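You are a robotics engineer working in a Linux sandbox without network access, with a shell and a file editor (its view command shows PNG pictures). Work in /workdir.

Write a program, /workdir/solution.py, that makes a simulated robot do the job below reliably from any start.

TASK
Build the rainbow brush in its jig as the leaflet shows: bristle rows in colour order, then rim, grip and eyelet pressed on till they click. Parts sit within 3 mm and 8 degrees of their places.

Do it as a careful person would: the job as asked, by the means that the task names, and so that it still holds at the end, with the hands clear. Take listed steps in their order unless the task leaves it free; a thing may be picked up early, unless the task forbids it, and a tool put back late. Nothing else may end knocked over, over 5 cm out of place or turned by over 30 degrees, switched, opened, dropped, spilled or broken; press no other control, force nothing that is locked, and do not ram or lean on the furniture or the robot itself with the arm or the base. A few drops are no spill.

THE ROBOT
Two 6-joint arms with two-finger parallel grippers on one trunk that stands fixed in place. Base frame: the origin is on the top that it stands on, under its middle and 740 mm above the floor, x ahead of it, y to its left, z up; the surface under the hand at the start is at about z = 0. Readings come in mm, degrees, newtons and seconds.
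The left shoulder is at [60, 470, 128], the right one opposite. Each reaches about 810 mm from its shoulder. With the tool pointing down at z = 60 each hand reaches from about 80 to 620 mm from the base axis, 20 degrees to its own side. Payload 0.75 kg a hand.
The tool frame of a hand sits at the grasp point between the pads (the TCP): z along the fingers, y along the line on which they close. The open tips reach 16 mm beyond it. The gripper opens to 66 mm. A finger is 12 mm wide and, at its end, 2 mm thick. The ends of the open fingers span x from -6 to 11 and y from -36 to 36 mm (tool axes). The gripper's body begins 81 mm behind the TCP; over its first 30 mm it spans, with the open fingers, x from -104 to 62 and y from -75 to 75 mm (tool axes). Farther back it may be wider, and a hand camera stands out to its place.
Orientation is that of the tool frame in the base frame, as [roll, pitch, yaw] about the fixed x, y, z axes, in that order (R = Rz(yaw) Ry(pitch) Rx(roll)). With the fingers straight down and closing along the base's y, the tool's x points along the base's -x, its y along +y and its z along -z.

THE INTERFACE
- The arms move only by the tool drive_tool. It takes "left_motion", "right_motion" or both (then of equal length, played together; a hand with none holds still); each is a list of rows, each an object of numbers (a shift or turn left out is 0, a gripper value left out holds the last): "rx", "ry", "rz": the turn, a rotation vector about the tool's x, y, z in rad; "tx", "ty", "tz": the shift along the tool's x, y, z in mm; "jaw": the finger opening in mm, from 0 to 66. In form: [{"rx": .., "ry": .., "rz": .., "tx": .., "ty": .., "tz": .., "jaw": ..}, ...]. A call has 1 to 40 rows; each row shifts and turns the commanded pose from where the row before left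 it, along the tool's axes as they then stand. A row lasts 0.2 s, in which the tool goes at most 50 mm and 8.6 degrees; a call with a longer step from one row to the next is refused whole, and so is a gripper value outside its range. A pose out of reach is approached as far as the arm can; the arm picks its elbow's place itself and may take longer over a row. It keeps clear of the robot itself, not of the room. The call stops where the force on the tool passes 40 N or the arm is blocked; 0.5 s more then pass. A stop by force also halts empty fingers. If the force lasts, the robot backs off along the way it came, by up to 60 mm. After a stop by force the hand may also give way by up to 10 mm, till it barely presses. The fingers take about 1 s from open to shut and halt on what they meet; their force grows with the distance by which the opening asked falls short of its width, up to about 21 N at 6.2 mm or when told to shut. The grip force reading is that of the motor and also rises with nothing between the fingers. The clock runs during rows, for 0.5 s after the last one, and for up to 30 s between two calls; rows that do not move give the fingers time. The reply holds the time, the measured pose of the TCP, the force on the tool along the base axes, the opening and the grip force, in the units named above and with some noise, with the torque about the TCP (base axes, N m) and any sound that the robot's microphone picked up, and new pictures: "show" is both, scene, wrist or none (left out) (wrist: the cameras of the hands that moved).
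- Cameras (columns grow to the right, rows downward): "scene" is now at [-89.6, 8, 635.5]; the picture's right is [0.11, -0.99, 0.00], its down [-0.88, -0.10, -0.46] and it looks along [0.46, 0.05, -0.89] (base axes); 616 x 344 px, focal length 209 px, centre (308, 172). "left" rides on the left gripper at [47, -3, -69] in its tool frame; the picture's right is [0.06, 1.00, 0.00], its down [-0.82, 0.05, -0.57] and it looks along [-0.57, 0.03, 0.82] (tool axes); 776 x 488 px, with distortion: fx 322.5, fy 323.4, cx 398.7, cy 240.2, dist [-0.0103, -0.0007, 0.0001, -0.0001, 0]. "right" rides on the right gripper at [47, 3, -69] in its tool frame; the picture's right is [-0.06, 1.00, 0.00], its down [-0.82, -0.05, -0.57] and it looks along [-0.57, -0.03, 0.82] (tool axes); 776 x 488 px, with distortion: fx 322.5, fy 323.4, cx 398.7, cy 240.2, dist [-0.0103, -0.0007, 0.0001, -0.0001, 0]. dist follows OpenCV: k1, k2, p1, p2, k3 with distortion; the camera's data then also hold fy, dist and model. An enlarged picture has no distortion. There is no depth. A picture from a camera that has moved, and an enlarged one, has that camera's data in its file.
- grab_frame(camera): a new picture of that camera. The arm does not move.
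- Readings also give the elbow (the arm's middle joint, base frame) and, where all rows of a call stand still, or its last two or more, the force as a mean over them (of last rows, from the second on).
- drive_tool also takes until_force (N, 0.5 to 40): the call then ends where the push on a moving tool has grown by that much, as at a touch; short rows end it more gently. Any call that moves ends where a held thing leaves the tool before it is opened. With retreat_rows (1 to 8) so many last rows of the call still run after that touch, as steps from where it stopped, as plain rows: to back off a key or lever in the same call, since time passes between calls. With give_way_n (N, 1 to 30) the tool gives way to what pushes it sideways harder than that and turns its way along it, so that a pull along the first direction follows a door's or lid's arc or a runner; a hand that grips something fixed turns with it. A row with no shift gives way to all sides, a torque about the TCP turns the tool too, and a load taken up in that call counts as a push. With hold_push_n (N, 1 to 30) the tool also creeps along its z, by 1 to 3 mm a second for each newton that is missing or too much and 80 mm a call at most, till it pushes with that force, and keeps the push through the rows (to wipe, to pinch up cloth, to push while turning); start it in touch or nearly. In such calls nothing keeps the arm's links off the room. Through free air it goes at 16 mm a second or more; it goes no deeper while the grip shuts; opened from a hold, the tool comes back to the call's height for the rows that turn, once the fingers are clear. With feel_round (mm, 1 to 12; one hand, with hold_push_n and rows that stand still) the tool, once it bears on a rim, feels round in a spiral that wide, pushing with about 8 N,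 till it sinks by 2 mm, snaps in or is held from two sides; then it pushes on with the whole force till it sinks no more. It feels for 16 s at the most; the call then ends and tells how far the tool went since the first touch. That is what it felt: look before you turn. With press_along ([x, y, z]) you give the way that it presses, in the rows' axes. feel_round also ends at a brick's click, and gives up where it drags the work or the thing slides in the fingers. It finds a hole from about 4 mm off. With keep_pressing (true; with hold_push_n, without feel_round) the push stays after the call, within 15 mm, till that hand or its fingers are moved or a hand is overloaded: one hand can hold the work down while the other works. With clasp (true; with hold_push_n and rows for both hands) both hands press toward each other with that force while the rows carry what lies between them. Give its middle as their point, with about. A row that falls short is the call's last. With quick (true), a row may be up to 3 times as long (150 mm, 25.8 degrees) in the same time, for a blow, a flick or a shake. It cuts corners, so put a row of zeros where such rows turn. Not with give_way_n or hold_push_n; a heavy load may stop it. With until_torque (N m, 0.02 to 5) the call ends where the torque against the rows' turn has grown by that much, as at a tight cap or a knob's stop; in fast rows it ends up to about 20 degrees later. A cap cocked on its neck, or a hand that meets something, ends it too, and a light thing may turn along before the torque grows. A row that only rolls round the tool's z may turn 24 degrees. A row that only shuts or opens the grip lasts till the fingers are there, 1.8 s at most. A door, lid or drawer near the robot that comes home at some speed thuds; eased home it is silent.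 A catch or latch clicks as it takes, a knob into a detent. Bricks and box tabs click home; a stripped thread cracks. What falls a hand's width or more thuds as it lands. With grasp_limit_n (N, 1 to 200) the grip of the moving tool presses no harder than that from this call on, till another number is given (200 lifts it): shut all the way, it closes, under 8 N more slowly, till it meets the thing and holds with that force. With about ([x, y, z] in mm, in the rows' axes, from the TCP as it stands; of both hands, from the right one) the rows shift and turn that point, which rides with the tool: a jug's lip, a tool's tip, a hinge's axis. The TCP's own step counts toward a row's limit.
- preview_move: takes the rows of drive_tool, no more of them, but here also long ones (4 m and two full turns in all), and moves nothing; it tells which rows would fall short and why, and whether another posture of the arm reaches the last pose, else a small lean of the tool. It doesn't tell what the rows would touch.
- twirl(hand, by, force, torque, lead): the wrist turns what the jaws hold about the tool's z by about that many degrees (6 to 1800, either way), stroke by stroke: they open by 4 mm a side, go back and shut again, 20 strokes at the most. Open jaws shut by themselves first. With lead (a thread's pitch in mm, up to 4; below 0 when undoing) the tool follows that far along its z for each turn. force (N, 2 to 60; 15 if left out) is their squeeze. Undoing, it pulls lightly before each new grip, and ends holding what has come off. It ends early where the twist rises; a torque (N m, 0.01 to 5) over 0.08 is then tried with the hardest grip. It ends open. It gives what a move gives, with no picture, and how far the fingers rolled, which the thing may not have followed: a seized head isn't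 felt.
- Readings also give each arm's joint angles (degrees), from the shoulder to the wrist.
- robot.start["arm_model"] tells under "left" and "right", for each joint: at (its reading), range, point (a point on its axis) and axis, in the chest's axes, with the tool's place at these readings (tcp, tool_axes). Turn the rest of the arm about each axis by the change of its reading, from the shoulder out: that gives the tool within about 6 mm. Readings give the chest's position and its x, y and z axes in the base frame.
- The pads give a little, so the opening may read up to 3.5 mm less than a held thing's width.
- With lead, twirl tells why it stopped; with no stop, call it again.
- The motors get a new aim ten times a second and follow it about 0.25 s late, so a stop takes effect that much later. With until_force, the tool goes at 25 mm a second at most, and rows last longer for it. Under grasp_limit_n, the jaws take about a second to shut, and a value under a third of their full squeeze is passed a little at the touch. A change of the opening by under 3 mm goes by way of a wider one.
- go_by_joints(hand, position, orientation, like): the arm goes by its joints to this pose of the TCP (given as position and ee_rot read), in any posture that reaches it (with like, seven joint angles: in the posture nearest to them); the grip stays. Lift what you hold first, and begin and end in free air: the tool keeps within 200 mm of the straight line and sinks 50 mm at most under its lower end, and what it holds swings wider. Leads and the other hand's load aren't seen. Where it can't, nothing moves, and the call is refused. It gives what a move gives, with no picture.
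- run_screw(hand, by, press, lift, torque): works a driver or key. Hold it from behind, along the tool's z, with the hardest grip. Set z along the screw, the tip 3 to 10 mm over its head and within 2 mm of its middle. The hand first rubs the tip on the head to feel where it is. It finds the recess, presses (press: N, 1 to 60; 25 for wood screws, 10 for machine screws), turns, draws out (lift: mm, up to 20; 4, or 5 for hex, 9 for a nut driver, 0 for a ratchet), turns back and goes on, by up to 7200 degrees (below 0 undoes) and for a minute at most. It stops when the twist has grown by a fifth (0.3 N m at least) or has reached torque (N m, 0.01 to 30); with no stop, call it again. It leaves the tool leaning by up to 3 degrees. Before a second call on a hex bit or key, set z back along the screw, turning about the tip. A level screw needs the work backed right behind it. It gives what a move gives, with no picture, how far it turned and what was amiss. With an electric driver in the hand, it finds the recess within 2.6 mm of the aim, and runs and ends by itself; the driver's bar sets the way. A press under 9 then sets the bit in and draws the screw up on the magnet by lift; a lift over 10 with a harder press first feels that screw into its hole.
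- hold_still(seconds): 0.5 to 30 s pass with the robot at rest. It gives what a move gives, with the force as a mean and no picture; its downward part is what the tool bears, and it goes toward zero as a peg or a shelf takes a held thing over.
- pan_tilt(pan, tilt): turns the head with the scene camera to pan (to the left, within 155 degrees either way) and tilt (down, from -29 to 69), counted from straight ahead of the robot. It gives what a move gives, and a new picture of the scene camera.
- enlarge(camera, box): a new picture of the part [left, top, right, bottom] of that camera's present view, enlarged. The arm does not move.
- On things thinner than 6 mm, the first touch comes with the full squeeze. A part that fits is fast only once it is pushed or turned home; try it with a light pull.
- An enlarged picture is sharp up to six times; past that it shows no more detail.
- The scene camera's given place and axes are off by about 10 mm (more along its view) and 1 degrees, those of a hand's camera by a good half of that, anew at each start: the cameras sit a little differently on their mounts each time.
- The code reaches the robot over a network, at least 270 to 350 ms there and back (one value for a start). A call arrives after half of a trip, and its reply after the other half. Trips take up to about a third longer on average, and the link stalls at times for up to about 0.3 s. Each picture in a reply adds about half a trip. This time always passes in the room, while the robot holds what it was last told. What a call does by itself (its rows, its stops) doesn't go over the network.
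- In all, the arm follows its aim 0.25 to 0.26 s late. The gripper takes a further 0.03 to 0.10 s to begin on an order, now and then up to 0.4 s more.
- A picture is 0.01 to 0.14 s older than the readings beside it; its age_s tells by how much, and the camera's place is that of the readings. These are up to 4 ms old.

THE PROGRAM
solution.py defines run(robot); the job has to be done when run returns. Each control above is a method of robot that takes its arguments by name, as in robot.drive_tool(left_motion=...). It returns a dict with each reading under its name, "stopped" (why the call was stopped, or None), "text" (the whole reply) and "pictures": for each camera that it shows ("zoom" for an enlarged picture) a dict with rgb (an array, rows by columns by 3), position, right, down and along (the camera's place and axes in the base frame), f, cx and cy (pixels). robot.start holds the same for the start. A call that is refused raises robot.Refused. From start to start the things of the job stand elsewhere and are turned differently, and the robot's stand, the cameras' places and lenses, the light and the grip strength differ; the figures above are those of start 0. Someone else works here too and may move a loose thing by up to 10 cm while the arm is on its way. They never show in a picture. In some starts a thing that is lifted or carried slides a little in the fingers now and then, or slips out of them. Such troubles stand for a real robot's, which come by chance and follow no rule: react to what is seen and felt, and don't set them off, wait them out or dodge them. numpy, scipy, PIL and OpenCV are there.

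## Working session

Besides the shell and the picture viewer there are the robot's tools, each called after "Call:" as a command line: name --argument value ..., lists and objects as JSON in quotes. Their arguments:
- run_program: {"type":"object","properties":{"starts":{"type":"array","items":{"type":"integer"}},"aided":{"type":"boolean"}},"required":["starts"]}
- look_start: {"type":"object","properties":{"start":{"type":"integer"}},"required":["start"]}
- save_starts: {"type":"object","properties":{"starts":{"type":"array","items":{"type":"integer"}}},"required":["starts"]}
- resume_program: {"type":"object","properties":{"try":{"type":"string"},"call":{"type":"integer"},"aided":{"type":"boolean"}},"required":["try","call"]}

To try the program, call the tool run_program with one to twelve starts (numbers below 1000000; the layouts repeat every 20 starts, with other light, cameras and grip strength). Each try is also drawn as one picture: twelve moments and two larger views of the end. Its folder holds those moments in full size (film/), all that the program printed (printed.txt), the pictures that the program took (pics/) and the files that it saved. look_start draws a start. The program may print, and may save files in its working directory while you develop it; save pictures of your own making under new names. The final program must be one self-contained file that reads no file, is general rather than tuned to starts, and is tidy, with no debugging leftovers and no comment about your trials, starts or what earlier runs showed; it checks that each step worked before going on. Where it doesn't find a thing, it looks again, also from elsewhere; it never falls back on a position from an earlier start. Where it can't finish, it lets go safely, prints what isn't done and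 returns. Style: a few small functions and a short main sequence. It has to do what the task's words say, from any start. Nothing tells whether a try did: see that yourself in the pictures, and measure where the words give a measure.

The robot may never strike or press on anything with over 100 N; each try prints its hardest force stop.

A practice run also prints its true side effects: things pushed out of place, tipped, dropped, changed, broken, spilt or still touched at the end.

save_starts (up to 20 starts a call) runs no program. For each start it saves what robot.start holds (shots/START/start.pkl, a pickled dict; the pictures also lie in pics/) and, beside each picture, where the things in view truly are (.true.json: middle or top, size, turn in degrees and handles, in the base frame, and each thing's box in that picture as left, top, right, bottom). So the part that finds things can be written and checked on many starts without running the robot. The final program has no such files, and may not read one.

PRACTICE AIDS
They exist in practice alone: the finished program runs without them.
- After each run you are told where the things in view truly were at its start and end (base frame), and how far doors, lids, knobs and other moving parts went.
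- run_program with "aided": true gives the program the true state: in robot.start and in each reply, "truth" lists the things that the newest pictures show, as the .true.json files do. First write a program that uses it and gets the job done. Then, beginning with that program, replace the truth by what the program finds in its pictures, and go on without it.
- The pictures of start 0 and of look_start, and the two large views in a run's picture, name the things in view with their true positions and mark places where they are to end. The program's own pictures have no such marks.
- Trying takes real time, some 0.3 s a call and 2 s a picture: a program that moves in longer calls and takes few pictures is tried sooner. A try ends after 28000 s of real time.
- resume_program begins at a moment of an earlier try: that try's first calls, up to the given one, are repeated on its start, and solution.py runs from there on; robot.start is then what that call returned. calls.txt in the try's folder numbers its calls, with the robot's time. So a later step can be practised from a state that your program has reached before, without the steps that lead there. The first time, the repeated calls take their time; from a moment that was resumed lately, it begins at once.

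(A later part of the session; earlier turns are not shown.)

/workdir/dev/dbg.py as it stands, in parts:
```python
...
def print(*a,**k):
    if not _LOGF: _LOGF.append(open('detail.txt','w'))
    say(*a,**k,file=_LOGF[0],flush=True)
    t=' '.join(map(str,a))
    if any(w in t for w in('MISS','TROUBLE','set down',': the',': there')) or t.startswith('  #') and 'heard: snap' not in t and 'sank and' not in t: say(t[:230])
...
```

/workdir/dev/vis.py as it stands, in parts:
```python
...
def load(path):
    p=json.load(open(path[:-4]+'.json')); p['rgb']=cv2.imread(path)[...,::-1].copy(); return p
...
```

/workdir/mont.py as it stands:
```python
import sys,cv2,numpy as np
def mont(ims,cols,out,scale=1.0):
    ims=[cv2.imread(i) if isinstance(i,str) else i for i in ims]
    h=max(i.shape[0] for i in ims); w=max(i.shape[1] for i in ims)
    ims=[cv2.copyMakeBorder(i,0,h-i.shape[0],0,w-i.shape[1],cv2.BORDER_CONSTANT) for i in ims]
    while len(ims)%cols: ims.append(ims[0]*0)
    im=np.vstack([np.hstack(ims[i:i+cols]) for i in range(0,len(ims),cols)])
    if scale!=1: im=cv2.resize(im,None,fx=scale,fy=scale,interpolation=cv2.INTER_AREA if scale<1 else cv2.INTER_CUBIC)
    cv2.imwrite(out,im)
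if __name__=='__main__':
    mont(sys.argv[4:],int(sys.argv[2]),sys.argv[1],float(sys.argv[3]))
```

```bash
cd /workdir; for s in 100 103 102 109; do echo "--- $s"; grep -v "jig 0\|CKPT\|^ #\|^  #\|survey\|fingers\|^home\|^cal" runs/039_start$s/detail.txt | sed 's/\[(\[.*//' | cut -c1-150 | head -19; done; grep "^ #.*hanging" runs/039_start100/detail.txt | head -12
```

```text
--- 100
  shut 155 width 18.0 17.4 [-1.2  0.3  0.1  0.   0.  -0.1]
held [-2.1 -0.1 -8.1 -0.3 -6.6  0.1]
 over [0.51 0.22 2.79] ([-0.0, -2.0, 5.0], 57)
   the right tool went since the first touch: [-1.4, -2.2, -2.0]
RES F [ 0.44  0.22 -5.21] ([1.0, -2.0, 0.0], 56) 
held [-4.9  0.3 -1.9  1.2 25.4 -0.1]
 hover [ 3.04  0.57 -1.7 ]
  dip [-2.42  1.03  1.42] [-2.3, -4.6, 0.7]
  push [7.36 6.24 0.18] [-2.8, -3.9, -1.3]
--- 103
  shut 52 width 18.0 16.9 [-0.3  0.5 -0.3 -0.  -0.2 -0.1]
held [ -1.3   0.2  -8.4   0.3 -11.1   0.2]
 over [-0.34 -0.64  3.75] ([-0.0, -2.0, 4.0], 3)
   the right tool went since the first touch: [1.2, 0.0, -4.5]
RES F [-6.75  0.37 -4.98] ([-4.0, 2.0, 0.0], 2) 
held [ -1.7  -0.3  -4.1  -2.3 -13.3  -0.1]
 hover [0.06 1.38 2.14]
  dip [-2.3   0.45  1.17] [-1.4, -2.4, 3.0]
  push [-1.34  0.53  0.59] [-0.6, 0.6, 6.3]
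  level [-1.17 -0.12 -0.88] [-3.8, -6.8, 0.8]  
RES Tx [-1.17 -0.12 -0.88] ([-0.0, -1.0, 0.0], 3) 
held [ -1.5  -0.2  -4.1  -1.8 -13.5  -0. ]
 over [-1.65  1.04  4.95] ([1.0, 0.0, 6.0], 3)
   the right tool went since the first touch: [0.7, 0.3, -0.2]
RES F [-8.98  0.81 -0.57] ([-6.0, 3.0, 0.0], 5) 
held [ -1.3  -0.2  -3.8  -2.1 -14.5  -0.1]
 hover [0.17 0.83 1.77]
  dip [-3.04  0.08  1.64] [0.4, -0.7, 3.7]
  push [-1.93  0.05  1.61] [0.8, 1.6, 7.8]
--- 102
  shut 50 width 18.0 16.8 [-0.5  0.7 -0.1 -0.1 -0.1 -0.2]
held [  0.6  -0.1  -7.    1.6 -23.8   0.6]
 over [-0.65 -1.13  2.16] ([4.0, 0.0, 4.0], 2)
   the right tool went since the first touch: [-0.3, -1.0, -0.7]
RES F [-2.92 -0.08 -2.91] ([1.0, 1.0, -1.0], 10) 
--- 109
  shut 52 width 18.0 16.8 [-0.6 -0.2 -0.  -0.  -0.2 -0. ]
held [ -1.4  -0.3  -7.3  -2.2 -10.3  -0.1]
 over [ 0.07 -0.28  3.66] ([1.0, 0.0, 4.0], 3)
   the right tool went since the first touch: [-2.2, -4.8, 0.1]
RES F [ 3.04 -1.28 -3.93] ([2.0, 0.0, -3.0], 22) 
held [-1.2 -0.4 -4.6 -1.2 -8.1 -0.1]
 hover [0.45 0.4  3.15]
  dip [-2.11  0.02  0.46] [0.5, -0.2, 2.7]
  push [-0.53  0.45 -0.28] [0.2, 2.0, 6.8]
  level [-2.09  1.35  1.07] [-4.4, -8.1, 4.0]  
RES Tx [-2.09  1.35  1.07] ([-2.0, 2.0, 0.0], 19) 
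held [-1.9 -0.3 -5.2 -0.8 -5.2 -0.1]
 over [ 2.47 -1.34 -3.14] ([1.0, 1.0, -4.0], 15)
   the right tool went since the first touch: [-1.8, -3.3, 0.3]
RES F [ 4.36 -2.42 -3.48] ([1.0, -1.0, -4.0], 24) 
held [-4.3  0.2 -7.6 -1.5 -2.2 -0.1]
 hover [-0.19  0.56  3.26]
  dip [-1.17  0.14 -1.98] [-0.8, -1.3, 1.3]
  push [ 1.29  0.92 -3.  ] [0.8, 4.3, 7.3]
 #38 hanging 0.99 [ 346.7 -300.1   -1.8    0.    -0.     0. ]
 #48 hanging 0.11 [ 351.9 -282.9   -2.3    0.    -0.  -150. ]
 #71 hanging 0.68 [ 265.6 -353.9   -0.4   -0.    -0.     0. ]
 #81 hanging 0.62 [ 266.8 -352.7   -1.7    0.    -0.  -150. ]
 #83 hanging 0.60 [ 266.8 -352.5   -1.7    0.    -0.  -150. ]
 #106 hanging 0.69 [ 265.9 -353.8   -0.7   -0.    -0.     0. ]
 #116 hanging 0.58 [ 266.7 -352.5   -1.5   -0.    -0.  -150. ]
 #139 hanging 0.76 [ 266.3 -353.8   -1.2   -0.    -0.    -0. ]
 #149 hanging 0.65 [ 267.2 -352.4   -1.9   -0.    -0.  -150. ]
 #151 hanging 0.66 [ 267.  -352.6   -2.1    0.     0.  -150. ]
 #159 hanging 0.65 [380.    9.1  47.8   1.2   0.9 -91.2]
 #161 hanging 0.68 [377.2  12.2  25.7   0.2  -0.1 -91.1]
```

```bash
cd /workdir && python3 - <<'EOF'
import pickle
L=pickle.load(open('runs/039_start100/log.pkl','rb'))
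last=None
for k,(n,a,r) in enumerate(L[:90]):
    for t in r.get('truth') or []:
        if t['name']=='hanging eyelet':
            c=(t['centre'],t['tilt'])
            if c!=last: print(k,n,c,r.get('right_position'))
            last=c
EOF
python3 mont.py v/a.png 2 0.9 runs/039_start100/o048_p.jpg runs/039_start100/o081_p.jpg runs/039_start100/o159_p.jpg runs/039_start102/o056_j.jpg
```

```text
0 start ([341.0, -295.0, 7.0], 0) [348.5, -45.2, 214.6]
47 drive_tool ([264.0, -347.0, 7.0], 58) [339.6, -296.3, 42.9]
```

View /workdir/v/a.png

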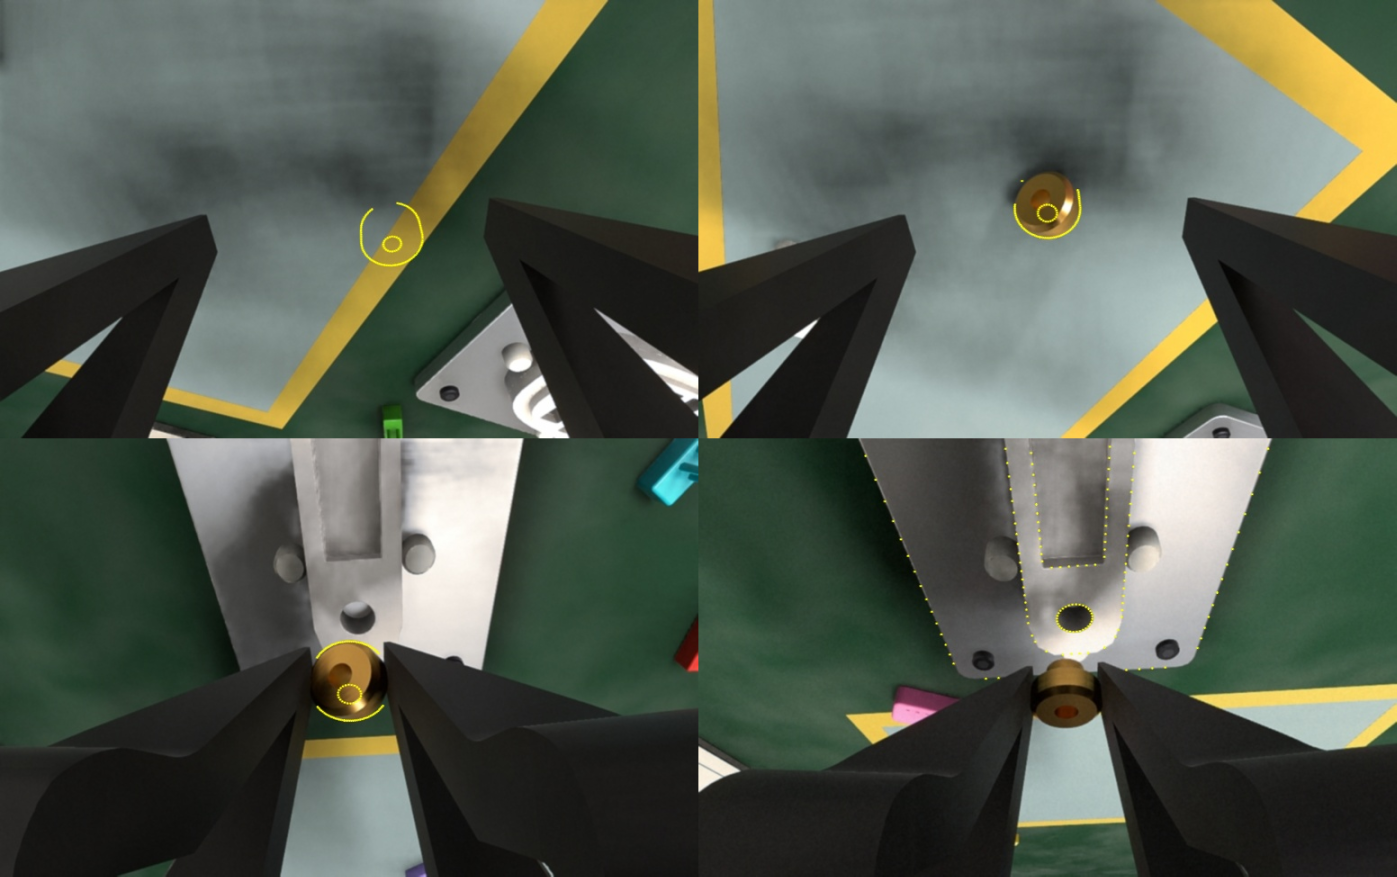

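```bash
cd /workdir && wc -l src/* dev/*.py && cat src/a_geom.py src/b_shapes.py
```

```text
    54 src/a_geom.py
    87 src/b_shapes.py
   323 src/c_vision.py
   273 src/d_arm.py
    67 src/e_parts.py
   156 src/f_bench.py
   318 src/g_work.py
    17 dev/an1.py
     7 dev/an10.py
    16 dev/an11.py
    25 dev/an12.py
    25 dev/an13.py
     6 dev/an2.py
    20 dev/an3.py
    29 dev/an4.py
    21 dev/an5.py
    16 dev/an6.py
    14 dev/an7.py
    12 dev/an8.py
    21 dev/an9.py
    57 dev/base.py
    34 dev/cal1.py
    43 dev/cal2.py
    26 dev/cal3.py
     9 dev/calls.py
    16 dev/col.py
    62 dev/dbg.py
    15 dev/e1.py
     9 dev/e10.py
    17 dev/e11.py
    20 dev/e12.py
    18 dev/e13.py
    23 dev/e14.py
     6 dev/e15.py
    13 dev/e16.py
     1 dev/e17.py
     6 dev/e18.py
    13 dev/e19.py
    47 dev/e2.py
     9 dev/e20.py
    16 dev/e21.py
    24 dev/e22.py
     4 dev/e23.py
    46 dev/e24.py
    18 dev/e3.py
    22 dev/e4.py
    11 dev/e5.py
    12 dev/e6.py
    15 dev/e7.py
    17 dev/e8.py
    12 dev/e9.py
     9 dev/ed.py
    24 dev/fin.py
    26 dev/kin.py
    14 dev/lib.py
    11 dev/pitch.py
    60 dev/prt.py
    24 dev/servo.py
    21 dev/sv.py
    10 dev/t1.py
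    97 dev/trk.py
    25 dev/vis.py
    11 dev/x_common.py
  2480 total
import copy
from itertools import islice

import cv2
import numpy as np
from numpy.linalg import inv, norm
from scipy.optimize import least_squares
from scipy.spatial.transform import Rotation


# ------------------------------------------------------------------ geometry (mm, degrees)

def pose(shift=(0, 0, 0), turn=(0, 0, 0)):
    """A 4x4 pose from a shift and a rotation vector."""
    T = np.eye(4)
    T[:3, :3] = cv2.Rodrigues(np.radians(np.array(turn, float)))[0]
    T[:3, 3] = shift
    return T


def turn_of(T):
    return Rotation.from_matrix(T[:3, :3]).as_rotvec(degrees=True)


def flat(x, y, yaw, z=0):
    return pose((x, y, z), (0, 0, yaw))


def yaw_of(T):
    return np.degrees(np.arctan2(T[1, 0] - T[0, 1], T[0, 0] + T[1, 1]))


def apply(T, points):
    return np.asarray(points) @ T[:3, :3].T + T[:3, 3]


def raised(T, dz):
    return pose((0, 0, dz)) @ T


def level(T):
    return flat(T[0, 3], T[1, 3], yaw_of(T), T[2, 3])


def tilt_of(T):
    return np.degrees(np.arccos(np.clip(T[2, 2], -1, 1)))


def between(A, B, step=30, swing=8):
    """Evenly spaced poses after A, up to B."""
    shift, turn = B[:3, 3] - A[:3, 3], turn_of(B @ inv(A))
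    n = int(max(1, np.ceil(norm(shift) / step), np.ceil(norm(turn) / swing)))
    return [pose(A[:3, 3] + shift * k / n, turn * k / n) @ pose(turn=turn_of(A)) for k in range(1, n + 1)]


# ------------------------------------------------------------------ shapes, as lists of convex solids

def oval(a, b, z, power=2, n=32, at=(0, 0)):
    t = np.arange(n) * 2 * np.pi / n
    c, s = np.cos(t), np.sin(t)
    return np.c_[at[0] + a * np.sign(c) * abs(c) ** (2 / power),
                 at[1] + b * np.sign(s) * abs(s) ** (2 / power), np.full(n, z)]


def block(width, length, height, radius):
    """A box with rounded edges, standing on z = 0."""
    ball = np.array(list(np.ndindex(2, 2, 2))[1:], float)
    ball *= radius / norm(ball, axis=1, keepdims=True)
    corner = np.array([width, length, height]) / 2 - radius + ball
    return np.vstack([corner * (1 - 2 * np.array(s)) for s in np.ndindex(2, 2, 2)]) + (0, 0, height / 2)


def row_solids(length, count, pitch):
    solids = [block(9, length, 9, 1.1)]
    for at in [(x, (k - (count - 1) / 2) * pitch) for x in (-2.2, 2.2) for k in range(count)]:
        for sections in (((1.05, 8.7), (0.75, 25.9)), ((1.17, 25.9), (0.95, 28))):
            solids.append(np.vstack([oval(r, r, z, n=6, at=at) for r, z in sections]))
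    return solids


def rim_solids():
    sections = ((62, 29, 0), (62, 29, 8.2), (61.4, 28.4, 8.8), (51.2, 17.6, 8.8), (51.2, 17.6, 4))
    rings = np.stack([oval(a, b, z, 3, 48) for a, b, z in sections], 1)
    return [np.vstack([rings[k - 1], rings[k]]) for k in range(48)]


def eyelet_solids():
    return [np.vstack([oval(r, r, z) for r, z in sections])
            for sections in (((9, 6), (9, 12.5), (7.5, 14)), ((5, 0), (5, 6)))]


def finger_solids(opening, length):
    """The last millimetres of both fingers, in the frame of the fingertips."""
    return [np.array([(x, side * (opening / 2 - 0.1 + y), -d) for d in (0, length)
                      for x in (5 + 0.225 * d, -5 - 0.34 * d) for y in (0.09 * d, 1.55 + 0.36 * d)])
            for side in (1, -1)]


SLOT_LENGTHS = (29.8, 37.8, 42.8, 44.8, 42.8, 37.8, 29.8)
HEAD, POCKET, HOLE = 54, -53, -101      # along the brush body, which is the x axis of the jig


def jig_edges():
    """Points on the jig's edges, their directions, and the sign of the brightness step outwards."""
    def outline(corners, sign, step=2.0):
        for a, b in zip(corners, np.roll(corners, -1, 0)):
            n = max(1, int(norm(b - a) / step) - 1)
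            for k in range(n):
                yield [*(a + (b - a) * (k + 1) / (n + 1)), *(b - a), sign]

    def rectangle(x, width, length, z):
        return np.array([(x + u * width / 2, v * length / 2, z) for u, v in ((-1, -1), (1, -1), (1, 1), (-1, 1))])

    edges = []
    for k, length in enumerate(SLOT_LENGTHS):
        edges += outline(rectangle(HEAD + 14 * (k - 3), 9.8, length, 24), 1)
    edges += outline(oval(55.9, 24.3, 24, 3, 96, (HEAD, 0)), 0, 9)
    edges += [e for e in outline(oval(62, 29, 20, 3, 96, (HEAD, 0)), 0, 9) if e[0] > 0 or abs(e[1]) > 13]
    handle = np.array([(-8, 11.8, 20), (-104, 14, 20), (-112, 12, 20), (-116, 7, 20)])
    edges += [e for e in outline(np.vstack([handle, handle[::-1] * (1, -1, 1)]), 0, 2.5) if e[0] < -9]
    edges += outline(rectangle(POCKET, 60.8, 15.8, 20), 1)
    edges += outline(oval(5.3, 5.3, 20, at=(HOLE, 0)), 1)
    edges += [e for e in outline(rectangle(0, 280, 92, 8), -1, 5) if abs(e[0]) < 134 or abs(e[1]) < 40]
    edges = np.array(edges)
    return edges[:, :3], edges[:, 3:6], edges[:, 6]


JIG_EDGES = jig_edges()
JIG_BLOCK = block(280, 92, 8, 1)
BRUSH_BLOCK = block(240, 62, 44, 1)
LEAFLET_BLOCK = np.array([(x, y, z) for x in (-210, 210) for y, z in ((-96, 0), (96, 0), (0, 265))], float)


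def jig_plan(x, y):
    return 2 * ((abs(x) < 140) & (abs(y) < 46)) - ((abs(x) < 160) & (abs(y) < 70))


def leaflet_plan(x, y):
    """The foot of its front."""
    return 2 * ((abs(x) < 210) & (abs(y + 76) < 20)) - ((abs(x) < 240) & (abs(y + 90) < 34))
```

```bash
cd /workdir && cat src/c_vision.py
```

```text
# ------------------------------------------------------------------ fitting shapes to pictures

MAP = np.array([[4, 0, -100], [0, 4, -700], [0, 0, 1]])     # from the cells of a map to the table


class View:
    """An enlarged picture. Poses of things in it are given in the frame of its camera."""

    def __init__(self, picture, balance=1.0):
        rgb = cv2.GaussianBlur(picture["rgb"].astype(np.float32), (0, 0), 0.7)
        self.rgb = rgb * (1 + np.float32(balance - 1) * np.clip((250 - rgb.max(2, keepdims=True)) / 60, 0, 1))
        self.grey = np.sqrt(self.rgb.mean(2) + 5)
        self.f, self.centre = picture["f"], np.array([picture["cx"], picture["cy"]]) - 0.5
        axes = Rotation.from_matrix(np.array([picture[k] for k in ("right", "down", "along")]).T)
        self.camera = pose(picture["position"], axes.as_rotvec(degrees=True))
        self.hidden = np.zeros(self.grey.shape, np.uint8)
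        self.glare = np.zeros_like(self.grey)

    def project(self, X):
        return X[..., :2] / np.maximum(X[..., 2:], 5) * self.f + self.centre

    def ray(self, uv):
        return np.append((uv - self.centre) / self.f, 1)

    def normals(self, T, points, directions):
        X = apply(T, points)
        uv = self.project(X)
        t = self.project(X + 0.01 * directions @ T[:3, :3].T) - uv
        return uv, t[:, ::-1] * (-1, 1) / (norm(t, axis=1, keepdims=True) + 1e-12)

    def sees(self, uv):
        inside = np.all((uv > 4) & (uv < np.array(self.grey.shape[::-1]) - 5), axis=1)
        return inside & (pixel(self.hidden, uv) == 0)

    def hulls(self, T, solids):
        for solid in solids:
            uv = np.clip(self.project(apply(T, solid)), -9e3, 9e3).astype(np.float32)
            order = cv2.convexHull(uv, returnPoints=False).ravel()
            yield solid[order], uv[order]

    def mask(self, T, solids):
        mask = np.zeros(self.grey.shape, np.uint8)
        for _, uv in self.hulls(T, solids):
            cv2.fillConvexPoly(mask, np.rint(uv * 16).astype(np.int32), 1, cv2.LINE_8, 4)
        return mask

    def hide(self, T, solids, margin=4):
        self.hidden |= grown(self.mask(T, solids), margin)

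    def disc(self, diameter):
        """A disc as large as one of this diameter on the table."""
        size = int(diameter * self.f / self.camera[2, 3] / 2) * 2 + 1
        return cv2.getStructuringElement(cv2.MORPH_ELLIPSE if size < 20 else cv2.MORPH_RECT, (size, size))

    def mark_glare(self):
        """Small pale spots on the table: the lamps shining in the top of a part, whatever its colour."""
        value = self.rgb.max(2)
        ground = cv2.morphologyEx(value, cv2.MORPH_OPEN, self.disc(22))
        self.glare = np.clip((value - 1.1 * ground - 10) / 20, 0, 1) * np.clip((self.rgb.min(2) - 140) / 30, 0, 1)

    def around(self, point, radius):
        """The piece of the picture around a point."""
        X, piece = apply(inv(self.camera), point), copy.copy(self)
        low, high = (np.maximum(self.project(X) + side * radius * self.f / X[2], 0).astype(int) for side in (-1, 1))
        piece.centre = self.centre - low
        piece.rgb, piece.grey, piece.hidden, piece.glare = (
            image[low[1]:high[1], low[0]:high[0]] for image in (self.rgb, self.grey, self.hidden, self.glare))
        return piece

    def silhouette(self, T, solids, step=4):
        """Points of the solids that lie on their common outline, with the outline's directions."""
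        points, directions = [], []
        for corners, uv in self.hulls(T, solids):
            along = np.r_[0, np.cumsum(norm(np.roll(uv, -1, 0) - uv, axis=1))]
            s = np.arange(step / 2, min(along[-1], 5e3), step)
            k = np.searchsorted(along, s, "right") - 1
            side = np.roll(corners, -1, 0)[k] - corners[k]
            points.append(corners[k] + side * ((s - along[k]) / np.diff(along)[k])[:, None])
            directions.append(-side)
        points, directions, mask = np.vstack(points), np.vstack(directions), self.mask(T, solids)
        uv, n = self.normals(T, points, directions)
        outer = (pixel(mask, uv + 1.6 * n) == 0) & (pixel(mask, uv + 3.5 * n) == 0)
        return points[outer], directions[outer]


def pixel(image, uv):
    u, v = np.rint(uv).astype(int).T
    return image[np.clip(v, 0, image.shape[0] - 1), np.clip(u, 0, image.shape[1] - 1)]


def grown(mask, margin):
    return cv2.dilate(mask, cv2.getStructuringElement(cv2.MORPH_ELLIPSE, (2 * margin + 1,) * 2))


def profiles(image, uv, n, reach):
    """The image along each normal, from inside to outside."""
    steps = np.arange(-reach, reach + 1)[None, :, None]
    lines = [((uv + k * n[:, ::-1] * (-1, 1))[:, None] + steps * n[:, None]).astype(np.float32) for k in (-1.2, 0, 1.2)]
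    return np.mean([cv2.remap(image, line, None, cv2.INTER_LINEAR, borderMode=cv2.BORDER_REPLICATE) for line in lines], 0)


def strongest(steps):
    """For each profile of steps, the place and height of its best peak, near ones preferred."""
    a, b, c = steps[:, :-2], steps[:, 1:-1], steps[:, 2:]
    s = np.arange(b.shape[1]) - b.shape[1] // 2
    score = np.where((b >= a) & (b >= c), np.sqrt(np.maximum(b, 0)), 0) * np.exp(-0.8 * (s / s[-1]) ** 2)
    k = np.arange(len(b)), score.argmax(1)
    offset = s[k[1]] + np.clip((a[k] - c[k]) / np.minimum(2 * (a[k] - 2 * b[k] + c[k]), -1e-6), -0.5, 0.5)
    return offset, np.where(score[k] > 0, b[k], 0)


def grey_steps(view, signs):
    def measure(uv, n, reach):
        p = profiles(view.grey, uv, n, reach + 2)
        steps = p[:, 2:] - p[:, :-2]
        offset, height = strongest(np.where(signs[:, None] == 0, abs(steps), steps * signs[:, None]))
        return offset, np.clip((height - 0.08) / 0.25, 0, 1)
    return measure


def colour_steps(view, likeness):
    image = np.dstack([view.rgb, likeness])

    def measure(uv, n, reach):
        p = profiles(image, uv, n, reach + 4)
        gate = (0.1 + p[:, :-6, 3]) * (1 - 0.7 * p[:, 6:, 3])
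        steps = norm(p[:, 4:-2, :3] - p[:, 2:-4, :3], axis=2)
        offset, height = strongest(steps * cv2.blur(gate, (5, 1)))
        return offset, np.clip((height - 1.5) / 5, 0, 1)
    return measure


def refine(view, T, edges, measure, spread, reaches, expected=None):
    """Moves the pose T till its edges lie on those of the picture.

    spread tells how far each of its six coordinates may be from the expected pose.
    Gives the pose, and the share of the visible edges that the picture confirms."""
    expected, stiffness, share = T if expected is None else expected, 1 / np.square(spread), 0
    for reach in reaches:
        points, directions = edges(T)
        if len(points) < 12:
            return T, 0
        uv, n = view.normals(T, points, directions)
        offset, weight = measure(uv, n, reach)
        goal, seen, scale = uv + offset[:, None] * n, view.sees(uv), max(1, reach / 3)
        for _ in range(4):
            X = apply(T, points)
            miss = ((goal - view.project(X)) * n).sum(1)
            pull = (view.f / X[:, 2:] * np.c_[n, -(n * X[:, :2]).sum(1) / X[:, 2]]) @ T[:3, :3]
            J = np.c_[pull, np.radians(np.cross(points, pull))]
            w = 0.2 * weight * seen / (scale + miss ** 2 / scale) ** 2
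            back = inv(T) @ expected
            x = np.linalg.solve(J.T @ (J * w[:, None]) + np.diag(stiffness),
                                J.T @ (w * miss) + stiffness * np.r_[back[:3, 3], turn_of(back)])
            T = T @ pose(x[:3], x[3:])
        share = (weight * seen * (abs(miss) < 1.2)).sum() / max(seen.sum(), 40)
    return T, share


def best(fits):
    return max(fits, key=lambda fit: fit[1])


def on_plane(view, T, uv, height):
    """Where the ray through a pixel meets the plane z = height of the pose T, in the frame of T."""
    eye, ray = inv(T)[:3, 3], view.ray(uv) @ T[:3, :3]
    return eye + ray * (height - eye[2]) / ray[2]


def shifted(view, T, anchor, shift):
    """The pose, slid in its own xy plane so that the anchor point moves by some pixels."""
    return T @ pose(on_plane(view, T, view.project(apply(T, anchor)) + shift, anchor[2]) - anchor)


def search_edges(view, guesses, edges, signs, reach):
    """The guess, shifted by up to reach pixels, whose edges meet the most brightness steps."""
    small = cv2.resize(cv2.GaussianBlur(view.grey, (0, 0), 2), None, fx=1 / 3, fy=1 / 3, interpolation=cv2.INTER_AREA)
    gu, gv = (np.pad(cv2.Sobel(small, -1, k, 1 - k) / 8, reach) for k in (1, 0))
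    shifts, found = np.arange(-reach // 3, reach // 3 + 1), []
    for T in guesses:
        points, directions = edges(T)
        uv, n = view.normals(T, points, directions)
        seen = view.sees(uv)
        if seen.sum() < 12:
            continue
        u, v = (np.rint((uv[seen] - 1) / 3).astype(int) + reach).T
        at = v[:, None, None] + shifts[:, None], u[:, None, None] + shifts
        sign = np.broadcast_to(signs, seen.shape)[seen, None, None]
        step = gu[at] * n[seen, 0, None, None] + gv[at] * n[seen, 1, None, None]
        _, score, _, peak = cv2.minMaxLoc(np.clip(np.where(sign == 0, abs(step), step * sign), -0.3, 0.3).sum(0))
        found.append((score, shifted(view, T, points[seen].mean(0), 3 * shifts[list(peak)])))
    return max(found, key=lambda f: f[0])[1] if found else guesses[0]


def search_region(view, likeness, guesses, solids, reach):
    """The guesses, each shifted by up to reach pixels to match a patch of colour; the best first."""
    def half(image):
        return np.pad(cv2.resize(image.astype(np.float32), None, fx=0.5, fy=0.5, interpolation=cv2.INTER_AREA), reach + 4)

    votes, r, found = half((3 * likeness - 1) * (1 - view.hidden)), reach // 2, []
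    for T in guesses:
        mask = half(view.mask(T, solids))
        around = grown(mask, 2)
        x, y, w, h = cv2.boundingRect((around > 0).astype(np.uint8))
        if w:
            template = (1.4 * mask - 0.4 * around)[y:y + h, x:x + w]
            scores = cv2.matchTemplate(votes[y - r:y + h + r, x - r:x + w + r], template, cv2.TM_CCORR)
            _, score, _, peak = cv2.minMaxLoc(scores)
            found.append((score, shifted(view, T, np.vstack(solids).mean(0), 2 * (np.array(peak) - r))))
    return [T for _, T in sorted(found, key=lambda f: -f[0])]


def fit_jig(view, T, reach, spread):
    points, directions, signs = JIG_EDGES
    if reach:
        guesses = [pose((0, 0, dz)) @ T @ flat(0, 0, yaw) for yaw in (-6, -3, 0, 3, 6) for dz in (-12, -6, 0, 6, 12)]
        T = search_edges(view, guesses, lambda _: (points, directions), signs, reach)
    return refine(view, T, lambda _: (points, directions), grey_steps(view, signs), spread, (12, 9, 6, 4, 3, 3))


def white_balance(view, T):
    """The gains that make the jig at the pose T look grey."""
    rgb = view.rgb[(view.mask(T, [JIG_BLOCK]) > view.hidden) & (view.rgb.max(2) < 245) & (view.rgb.min(2) > 70)]
    grey = np.median(rgb / rgb.mean(1, keepdims=True), 0) if len(rgb) > 200 else np.ones(3)
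    return 1 / grey


def fit_fingers(view, T, opening):
    def edges(T):
        points, directions = view.silhouette(T, finger_solids(opening, 50), 3)
        return points[points[:, 2] > -30], directions[points[:, 2] > -30]

    guesses = [search_edges(view, [pose((0, 0, dz)) @ T], edges, 1, 120) for dz in range(-20, 21, 4)]
    return best(refine(view, guess, edges, grey_steps(view, np.ones(1)), (9, 9, 9, 0.5, 0.5, 0.5), (12, 9, 6, 4, 3, 3))
                for guess in guesses)


def likeness(view, part):
    """How much each pixel has the colour of the part, from 0 to 1."""
    hue, saturation, _ = cv2.split(cv2.cvtColor(view.rgb / 255, cv2.COLOR_RGB2HSV))
    off = abs((hue - part.hue + 180) % 360 - 180)
    like = np.clip(2 - off / part.hue_range, 0, 1) * np.clip((saturation - part.saturation) / 0.12, 0, 1)
    return np.maximum(like, view.glare) if part.size[2] < 20 else like


def fit_part(view, part, guesses, reach, spread):
    """The best pose of a part near one of the guesses, and the share of its outline that the picture confirms."""
    def edges(T):
        return part.outline(view, T)

    def try_from(starts):
        for T in starts:
            if best(fits)[1] < 0.85:
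                T, share = refine(view, T, edges, colour_steps(view, like), spread, (8, 6, 4, 3, 3))
                if share:
                    uv, n = view.normals(T, *edges(T))
                    spill = (pixel(like, uv + 5 * n) * view.sees(uv + 5 * n)).sum() / view.sees(uv).sum().clip(1)
                    fits.append((T, share - spill, share))

    like, fits = likeness(view, part), [(guesses[0], -1, 0)]
    try_from(guesses[:1])
    try_from(search_region(view, like, guesses, part.coloured, reach)[:5])
    if best(fits)[2] > 0.2:
        try_from([best(fits)[0] @ flat(*side * np.array(slip)) for slip in part.slips for side in (-1, 1)])
    T, _, share = best(fits)
    return (T @ flat(0, 0, yaw_of(inv(T) @ guesses[0])) if len(part.turns) > 2 else T), share


def patches(view, part):
    """Patches of the part's colour: how badly the size of each agrees with it, and where it lies on the table."""
    mask = ((likeness(view, part) > 0.5) & (view.hidden == 0)).astype(np.uint8)
    if 30 < part.hue < 60:      # the tape on the table is yellow too, but has no dark spots
        value = view.rgb.max(2)
        spots = value < 0.82 * cv2.morphologyEx(value, cv2.MORPH_CLOSE, view.disc(9))
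        mask &= cv2.dilate(spots.astype(np.uint8), view.disc(11))
    mask = cv2.morphologyEx(cv2.morphologyEx(mask, cv2.MORPH_CLOSE, view.disc(5)), cv2.MORPH_OPEN, view.disc(3))
    _, _, stats, centres = cv2.connectedComponentsWithStats(mask)
    found = []
    for area, centre in zip(stats[1:, 4], centres[1:]):
        point = on_plane(view, inv(view.camera), centre, 11) * (1, 1, 0)
        if area > 12 and (view.camera[:3, :3] @ view.ray(centre))[2] < -0.2 and on_table(point):
            share = area / max(1, view.mask(inv(view.camera) @ pose(point), part.coloured).sum())
            if 0.15 < share < 4:
                found.append((abs(np.log(share)), point))
    return sorted(found, key=lambda f: f[0])


def fit_standing(view, part, point, reach):
    """The pose of a part that stands within some millimetres of a point on the table, and the share confirmed."""
    view = view.around(point, part.size.max() / 2 + reach + 25)
    guesses = [inv(view.camera) @ flat(*point[:2], yaw) for yaw in range(0, part.turns[1], 10)]
    T, share = fit_part(view, part, guesses, int(reach * view.f / guesses[0][2, 3]), (9, 9, 3, 0.5, 0.5, 9))
    return level(view.camera @ T), share


def on_table(point):
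    return -150 < point[0] < 700 and abs(point[1]) < 580 and norm(point) > 55


def from_above(view, image):
    """The picture laid out on the table, in the cells of MAP."""
    lens = np.array([[view.f, 0, view.centre[0]], [0, view.f, view.centre[1]], [0, 0, 1]])
    return cv2.warpPerspective(image, inv(lens @ inv(view.camera)[:3, [0, 1, 3]] @ MAP), (300, 350))


def find_pale(view, plan, yaws):
    """Where in front of the robot a pale figure lies. plan(x, y) tells where it is pale (1) and the ground dark (-1)."""
    top = from_above(view, np.sqrt(view.rgb.min(2)))
    x, y, found = *np.meshgrid(*[np.arange(-240, 241, 4)] * 2), []
    for yaw in yaws:
        c, s = np.cos(np.radians(yaw)), np.sin(np.radians(yaw))
        figure = plan(c * x + s * y, c * y - s * x)
        kernel = (figure > 0) / (figure > 0).sum() - (figure < 0) / (figure < 0).sum()
        _, score, _, (u, v) = cv2.minMaxLoc(cv2.filter2D(top, -1, kernel)[100:250, 45:230])
        found.append((flat(*(MAP @ (u + 45, v + 100, 1))[:2], yaw), score))
    return best(found)[0]


def clutter(view):
    """The cells of MAP in which there is anything but bare table or mat."""
    steps = cv2.morphologyEx(np.log(view.rgb + 90), cv2.MORPH_GRADIENT, np.ones((3, 3)))
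    return from_above(view, steps.max(2)) > 0.125
```

```bash
cd /workdir && cat src/d_arm.py
```

```text
# ------------------------------------------------------------------ the arms

SHOULDERS = {"left": np.array([60, 470, 128.]), "right": np.array([60, -470, 128.])}
JOINT_AXES = np.eye(3)[[2, 1, 1, 2, 1, 2]]
LINKS = ((0, 0, 0), (0, 0, 0), (60, 0, 300), (0, 0, 300), (0, 0, 0), (0, 0, 0))
LIMITS = np.array([(-165, -95, 41, -70, 15, -168), (165, 67, 170, 70, 120, 168)])
FRICTION = np.array([0.29, 0.7, 0.55, 0.12, 0.1, 0.22])     # degrees by which a turning joint trails its aim
STIFFNESS = np.array([43, 265, 227, 10.4, 37, 10.4])        # N m per radian
TIPS = pose((0, 0, 16))                 # the fingertips in the tool frame
HAND = 216                              # from the wrist to the fingertips
DOWN = pose(turn=(180, 0, 0))
HAND_BODY = np.array([(x, y, z) for x in np.linspace(-104, 62, 7) for y in np.linspace(-75, 75, 7) for z in (-97, -130, -160)]
                     + [(x, y, -250) for x in (-40, 40) for y in (-40, 40)])
HAND_POINTS = np.vstack([HAND_BODY, *finger_solids(40, 60)])


class Trouble(Exception):
    """A step has not worked."""


def forward(side, q):
    """The pose of the fingertips at the joint angles q."""
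    T = pose(SHOULDERS[side])
    for link, axis, angle in zip(LINKS, JOINT_AXES, q):
        T = T @ pose(link, axis * angle)
    return T @ pose((0, 0, HAND))


def joints(side, T):
    """The joint angles for a pose of the fingertips; the arm is stretched towards one out of reach."""
    x, y, z = T[:3, 3] - HAND * T[:3, 2] - SHOULDERS[side]
    upper, crank = np.hypot(60, 300), np.arctan2(60, 300)
    bend = np.arccos(np.clip((x * x + y * y + z * z - upper ** 2 - 300 ** 2) / (600 * upper), -1, 1))
    lift = np.arctan2(np.hypot(x, y), z) - np.arctan2(300 * np.sin(bend), upper + 300 * np.cos(bend)) - crank
    waist, lift, elbow = np.degrees([np.arctan2(y, x), lift, bend + crank])
    M = inv(flat(0, 0, waist) @ pose(turn=(0, lift + elbow, 0))) @ T
    wrist = np.degrees([np.arctan2(M[1, 2], M[0, 2]), np.arccos(M[2, 2]), np.arctan2(M[2, 1], -M[2, 0])])
    return np.r_[waist, lift, elbow, wrist]


def sag(q):
    """How far gravity bends the joints from their aims."""
    upper, fore, hand = np.sin(np.radians([q[1] + 11.3, q[1] + q[2], q[1] + q[2] + q[4]]))
    return np.array([0, 1.1 * upper + 0.56 * fore + 0.18 * hand, 0.56 * fore + 0.13 * hand, 0, 0.2 * hand, 0])


def strain(side, q, force):
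    """How far the aims must lie beyond the joints for the fingertips to push with this force."""
    levers = np.array([forward(side, q + step)[:3, 3] - forward(side, q)[:3, 3] for step in np.eye(6)]) / np.radians(1000)
    return np.degrees(levers @ force / STIFFNESS)


def sweep(side, A, B):
    """Poses from A to B along which the joints turn evenly and the height changes evenly, with a soft start and stop."""
    a, b = joints(side, A), joints(side, B)

    def at(share):
        T = forward(side, a + (b - a) * share)
        return raised(T, A[2, 3] + (B[2, 3] - A[2, 3]) * share - T[2, 3])

    steps = [inv(at(k / 6)) @ at((k + 1) / 6) for k in range(6)]
    n = int(6 * max(max(norm(S[:3, 3]) / 28, norm(turn_of(S)) / 6.5) for S in steps)) + 4
    speed = np.minimum(3, np.minimum(np.arange(n) + 1, n - np.arange(n)))
    return [at(share) for share in np.cumsum(speed) / speed.sum()]


def row_between(A, B):
    """The row of drive_tool that leads from one pose of the fingertips to another, and the pose that it leads to."""
    step = TIPS @ inv(A) @ B @ inv(TIPS)
    shift, turn = step[:3, 3].round(1), np.radians(turn_of(step)).round(4)
    row = dict(zip(("tx", "ty", "tz", "rx", "ry", "rz"), np.r_[shift, turn].tolist()))
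    return row, A @ inv(TIPS) @ pose(shift, np.degrees(turn)) @ TIPS


class Arm:
    """One arm. Its poses are those of the fingertips, corrected by what its camera has measured."""

    def __init__(self, robot, side):
        self.robot, self.side, self.reply = robot, side, robot.start
        self.read_mount = inv(self.reading()) @ View(robot.start["pictures"][side]).camera
        self.mount = self.read_mount    # the camera, seen from the fingertips
        self.offsets = np.zeros(6)      # true joint angles less their readings
        self.balance = 1                # white balance of the camera
        self.measured = False           # whether these three have been found
        self.aim = None                 # the pose last commanded
        self.stopped = False            # whether a stop has left that pose unsure
        self.lag = 0                    # by how much the joints have fallen short of the last move
        self.jig = None                 # the jig, as this arm has seen it
        self.leaflet = None             # seen from the jig
        self.part = self.held = None    # what the fingers hold, and its pose seen from their tips
        self.heard = ""

    def value(self, name):
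        return self.reply[self.side + "_" + name]

    def reading(self):
        turn = Rotation.from_euler("xyz", self.value("ee_rot"), degrees=True).as_rotvec(degrees=True)
        return pose(self.value("position"), turn) @ TIPS

    def corrected(self, reading):
        return forward(self.side, joints(self.side, reading) + self.offsets)

    def where(self):
        return self.corrected(self.reading())

    def aim_for(self, T, lead=0):
        q = joints(self.side, T) - self.offsets
        return forward(self.side, q - sag(q) + lead)

    def room(self, T):
        """How far the hand stays from the leaflet, and its body from the table."""
        u, v, z = abs(apply(inv(level(self.jig) @ self.leaflet) @ T, HAND_POINTS)).T
        return min(np.max([u - 210, 0.94 * (v - 96 * (1 - z / 265)), z - 265], 0).min(), apply(T, HAND_BODY)[:, 2].min())

    def spare(self, T):
        """How many degrees are left to the nearest end of a joint."""
        q = joints(self.side, T) - self.offsets
        return np.min([q - LIMITS[0], LIMITS[1] - q])

    def reaches(self, T):
        return self.spare(T) > 0 and self.room(T) > 15

    def ease(self, T):
        """How well the arm gets to a pose, from 0 (not or barely) to 4 (with plenty of room all round)."""
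        body = apply(T, HAND_BODY)[:, :2]
        gaps = self.room(T) - 10, norm(body, axis=1).min() - 15, norm(body - SHOULDERS[self.side][:2], axis=1).min() - 50
        return int(np.clip(min(2 * self.spare(T), *gaps) / 10, 0, 4))

    def aims_along(self, poses, forces=None, trim=0):
        """Aims for a path, with each joint ahead of it by its friction and by the force to push with."""
        aims, last = [], joints(self.side, self.where())
        for k, T in enumerate(poses):
            q = joints(self.side, T)
            lead = FRICTION * np.clip((q - last) / 0.05, -1, 1) + trim
            aims.append(self.aim_for(T, lead if forces is None else lead + strain(self.side, q, forces[k])))
            last = q
        return aims

    def preview(self, poses):
        rows, aim = [], self.aim
        for goal in self.aims_along(poses)[::-(len(poses) // 41 + 1)][::-1]:
            row, aim = row_between(aim, goal)
            rows.append(row)
        return self.robot.preview_move(**{self.side + "_motion": rows})["text"]

    def can_be_at(self, T):
        if not self.reaches(T):
            return False
        verdict = self.preview([T])
        return "fall short" not in verdict or "another posture of the arm reaches" in verdict

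    def drawn_in(self, T, radius):
        """The pose, brought to this distance from the shoulder."""
        out = (T[:3, 3] - SHOULDERS[self.side]) * (1, 1, 0)
        return pose(out * (radius / norm(out) - 1)) @ T

    def route(self, goal, height, below=0):
        """A free path to a pose: up to the given height, across, and down, with room to go on below. None if there is none."""
        if not (self.reaches(goal) and self.can_be_at(raised(goal, -below))):
            return None
        start = self.where()
        A, B = (raised(T, max(0, height - T[2, 3])) for T in (start, goal))
        further = [pose((x, y, -below)) @ goal for x, y in ((0, 0), (3, 0), (0, 3), (-3, 0), (0, -3))] if below else []
        for radius in (None, 400, 320, 240):
            stops = [A, B] if radius is None else [A, self.drawn_in(A, radius), self.drawn_in(B, radius), B]
            path = between(start, A, 15) + sum((sweep(self.side, *leg) for leg in zip(stops, stops[1:])), [])
            path += between(B, goal, 12)
            if min(map(self.room, path)) > min(14, self.room(start) - 2):
                if "fall short" not in self.preview(path + further):
                    return path
        return None

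    def try_going(self, goals, height=65, below=0, **options):
        """Goes to the first of the poses to which there is a free path. Tells which that is, or gives None."""
        for k, goal in enumerate(goals):
            path = self.route(goal, height, below)
            if path:
                self.follow(path, **options)
                return k
        return None

    def go(self, goals, *ways, **options):
        k = self.try_going(goals, *ways, **options)
        if k is None:
            raise Trouble("there is no free path for the %s arm" % self.side)
        return k

    def swing(self, T):
        """Goes by the joints, through free air. After this the commanded pose is known exactly."""
        aim = self.aim_for(T)
        tool = aim @ inv(TIPS)
        self.reply = self.robot.go_by_joints(
            hand=self.side, position=tool[:3, 3].tolist(), like=self.value("joint angles"),
            orientation=Rotation.from_matrix(tool[:3, :3]).as_euler("xyz", degrees=True).tolist())
        self.stopped = bool(self.reply["stopped"])
        self.aim = self.aim_for(self.where()) if self.stopped else aim

    def send(self, rows, **options):
        """One call of drive_tool. Tells what has cut it short, if anything has."""
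        self.reply = self.robot.drive_tool(**{self.side + "_motion": rows}, **options)
        self.heard += self.reply.get("heard") or ""
        hitch = self.reply["stopped"] or ("out of reach" if "out of reach" in self.reply["text"] else None)
        if hitch or options:
            self.aim, self.stopped = self.aim_for(self.where()), True
        return hitch

    def drive(self, aims, jaw=None):
        """Commands one row for each of these poses."""
        rows = []
        for goal in aims:
            for aim in between(self.aim, goal, 45, 8.3):
                row, self.aim = row_between(self.aim, aim)
                rows.append(row)
        if jaw is not None:
            rows[0]["jaw"] = float(jaw)
        for k in range(0, len(rows), 40):
            if hitch := self.send(rows[k:k + 40]):
                raise Trouble("the %s arm was %s" % (self.side, hitch))

    def follow(self, poses, forces=None, trim=0, jaw=None):
        aims = self.aims_along(poses, forces, trim)
        self.drive(aims + aims[-1:] * 2, jaw)
        self.lag = trim + joints(self.side, poses[-1]) - joints(self.side, self.where())
        if norm((self.where() - poses[-1])[:3, 3]) > 15 and not self.stopped:
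            self.stopped = True
            raise Trouble("the %s arm does not get where it is sent" % self.side)

    def move(self, T, step=10, **options):
        self.follow(between(self.where(), T, step, 4), **options)

    def sink_to(self, T):
        """Goes down to a pose in two steps, of which the second makes up for the lag of the first."""
        self.move(raised(T, 5), 6)
        self.move(T, 3, trim=self.lag)

    def rise(self, dz, step=10):
        self.move(raised(self.where(), dz), step)
        if self.stopped:
            self.swing(self.where())

    def grip(self, opening):
        self.drive([self.aim], np.clip(opening, 0, 66))

    def park(self):
        out = np.sign(SHOULDERS[self.side][1])
        parked = flat(233, 570 * out, 180 + 30 * out, 300) @ DOWN
        if self.aim is None:
            self.swing(parked)
        elif norm((self.where() - parked)[:3, 3]) > 40 and self.try_going([parked], 75) is None:
            self.go([parked], 160)

    def look(self, box=(104, 0, 676, 360)):
        """An enlarged picture of the hand camera, with the fingers marked as hiding things."""
        view = View(self.robot.enlarge(camera=self.side, box=list(box))["pictures"]["zoom"], self.balance)
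        view.reading = view.camera @ inv(self.read_mount)
        view.camera = self.corrected(view.reading) @ self.mount
        view.hide(inv(self.mount), finger_solids(self.value("opening"), 60))
        return view

    def facing(self, point, yaw, distance, lean=0):
        """The pose from which the camera looks at a point."""
        T = flat(0, 0, yaw) @ DOWN @ pose(turn=(0, lean, 0))
        return pose(point - apply(T @ self.mount, (0, -0.15 * distance, distance))) @ T

    def views_of(self, point, distance):
        """Pictures of a place on the table, each from another side."""
        ahead = joints(self.side, pose(point) @ DOWN)[0] + 180
        for rolls in ((0, 40, -40), (80, 120, 155), (-80, -120, -155)):
            poses = [self.facing(point, ahead + roll, distance + more, lean)
                     for more, lean in ((0, 0), (0, -20), (30, 15)) for roll in rolls]
            if self.try_going(poses, jaw=66) is not None:
                yield self.look((35, 0, 741, 444))
```

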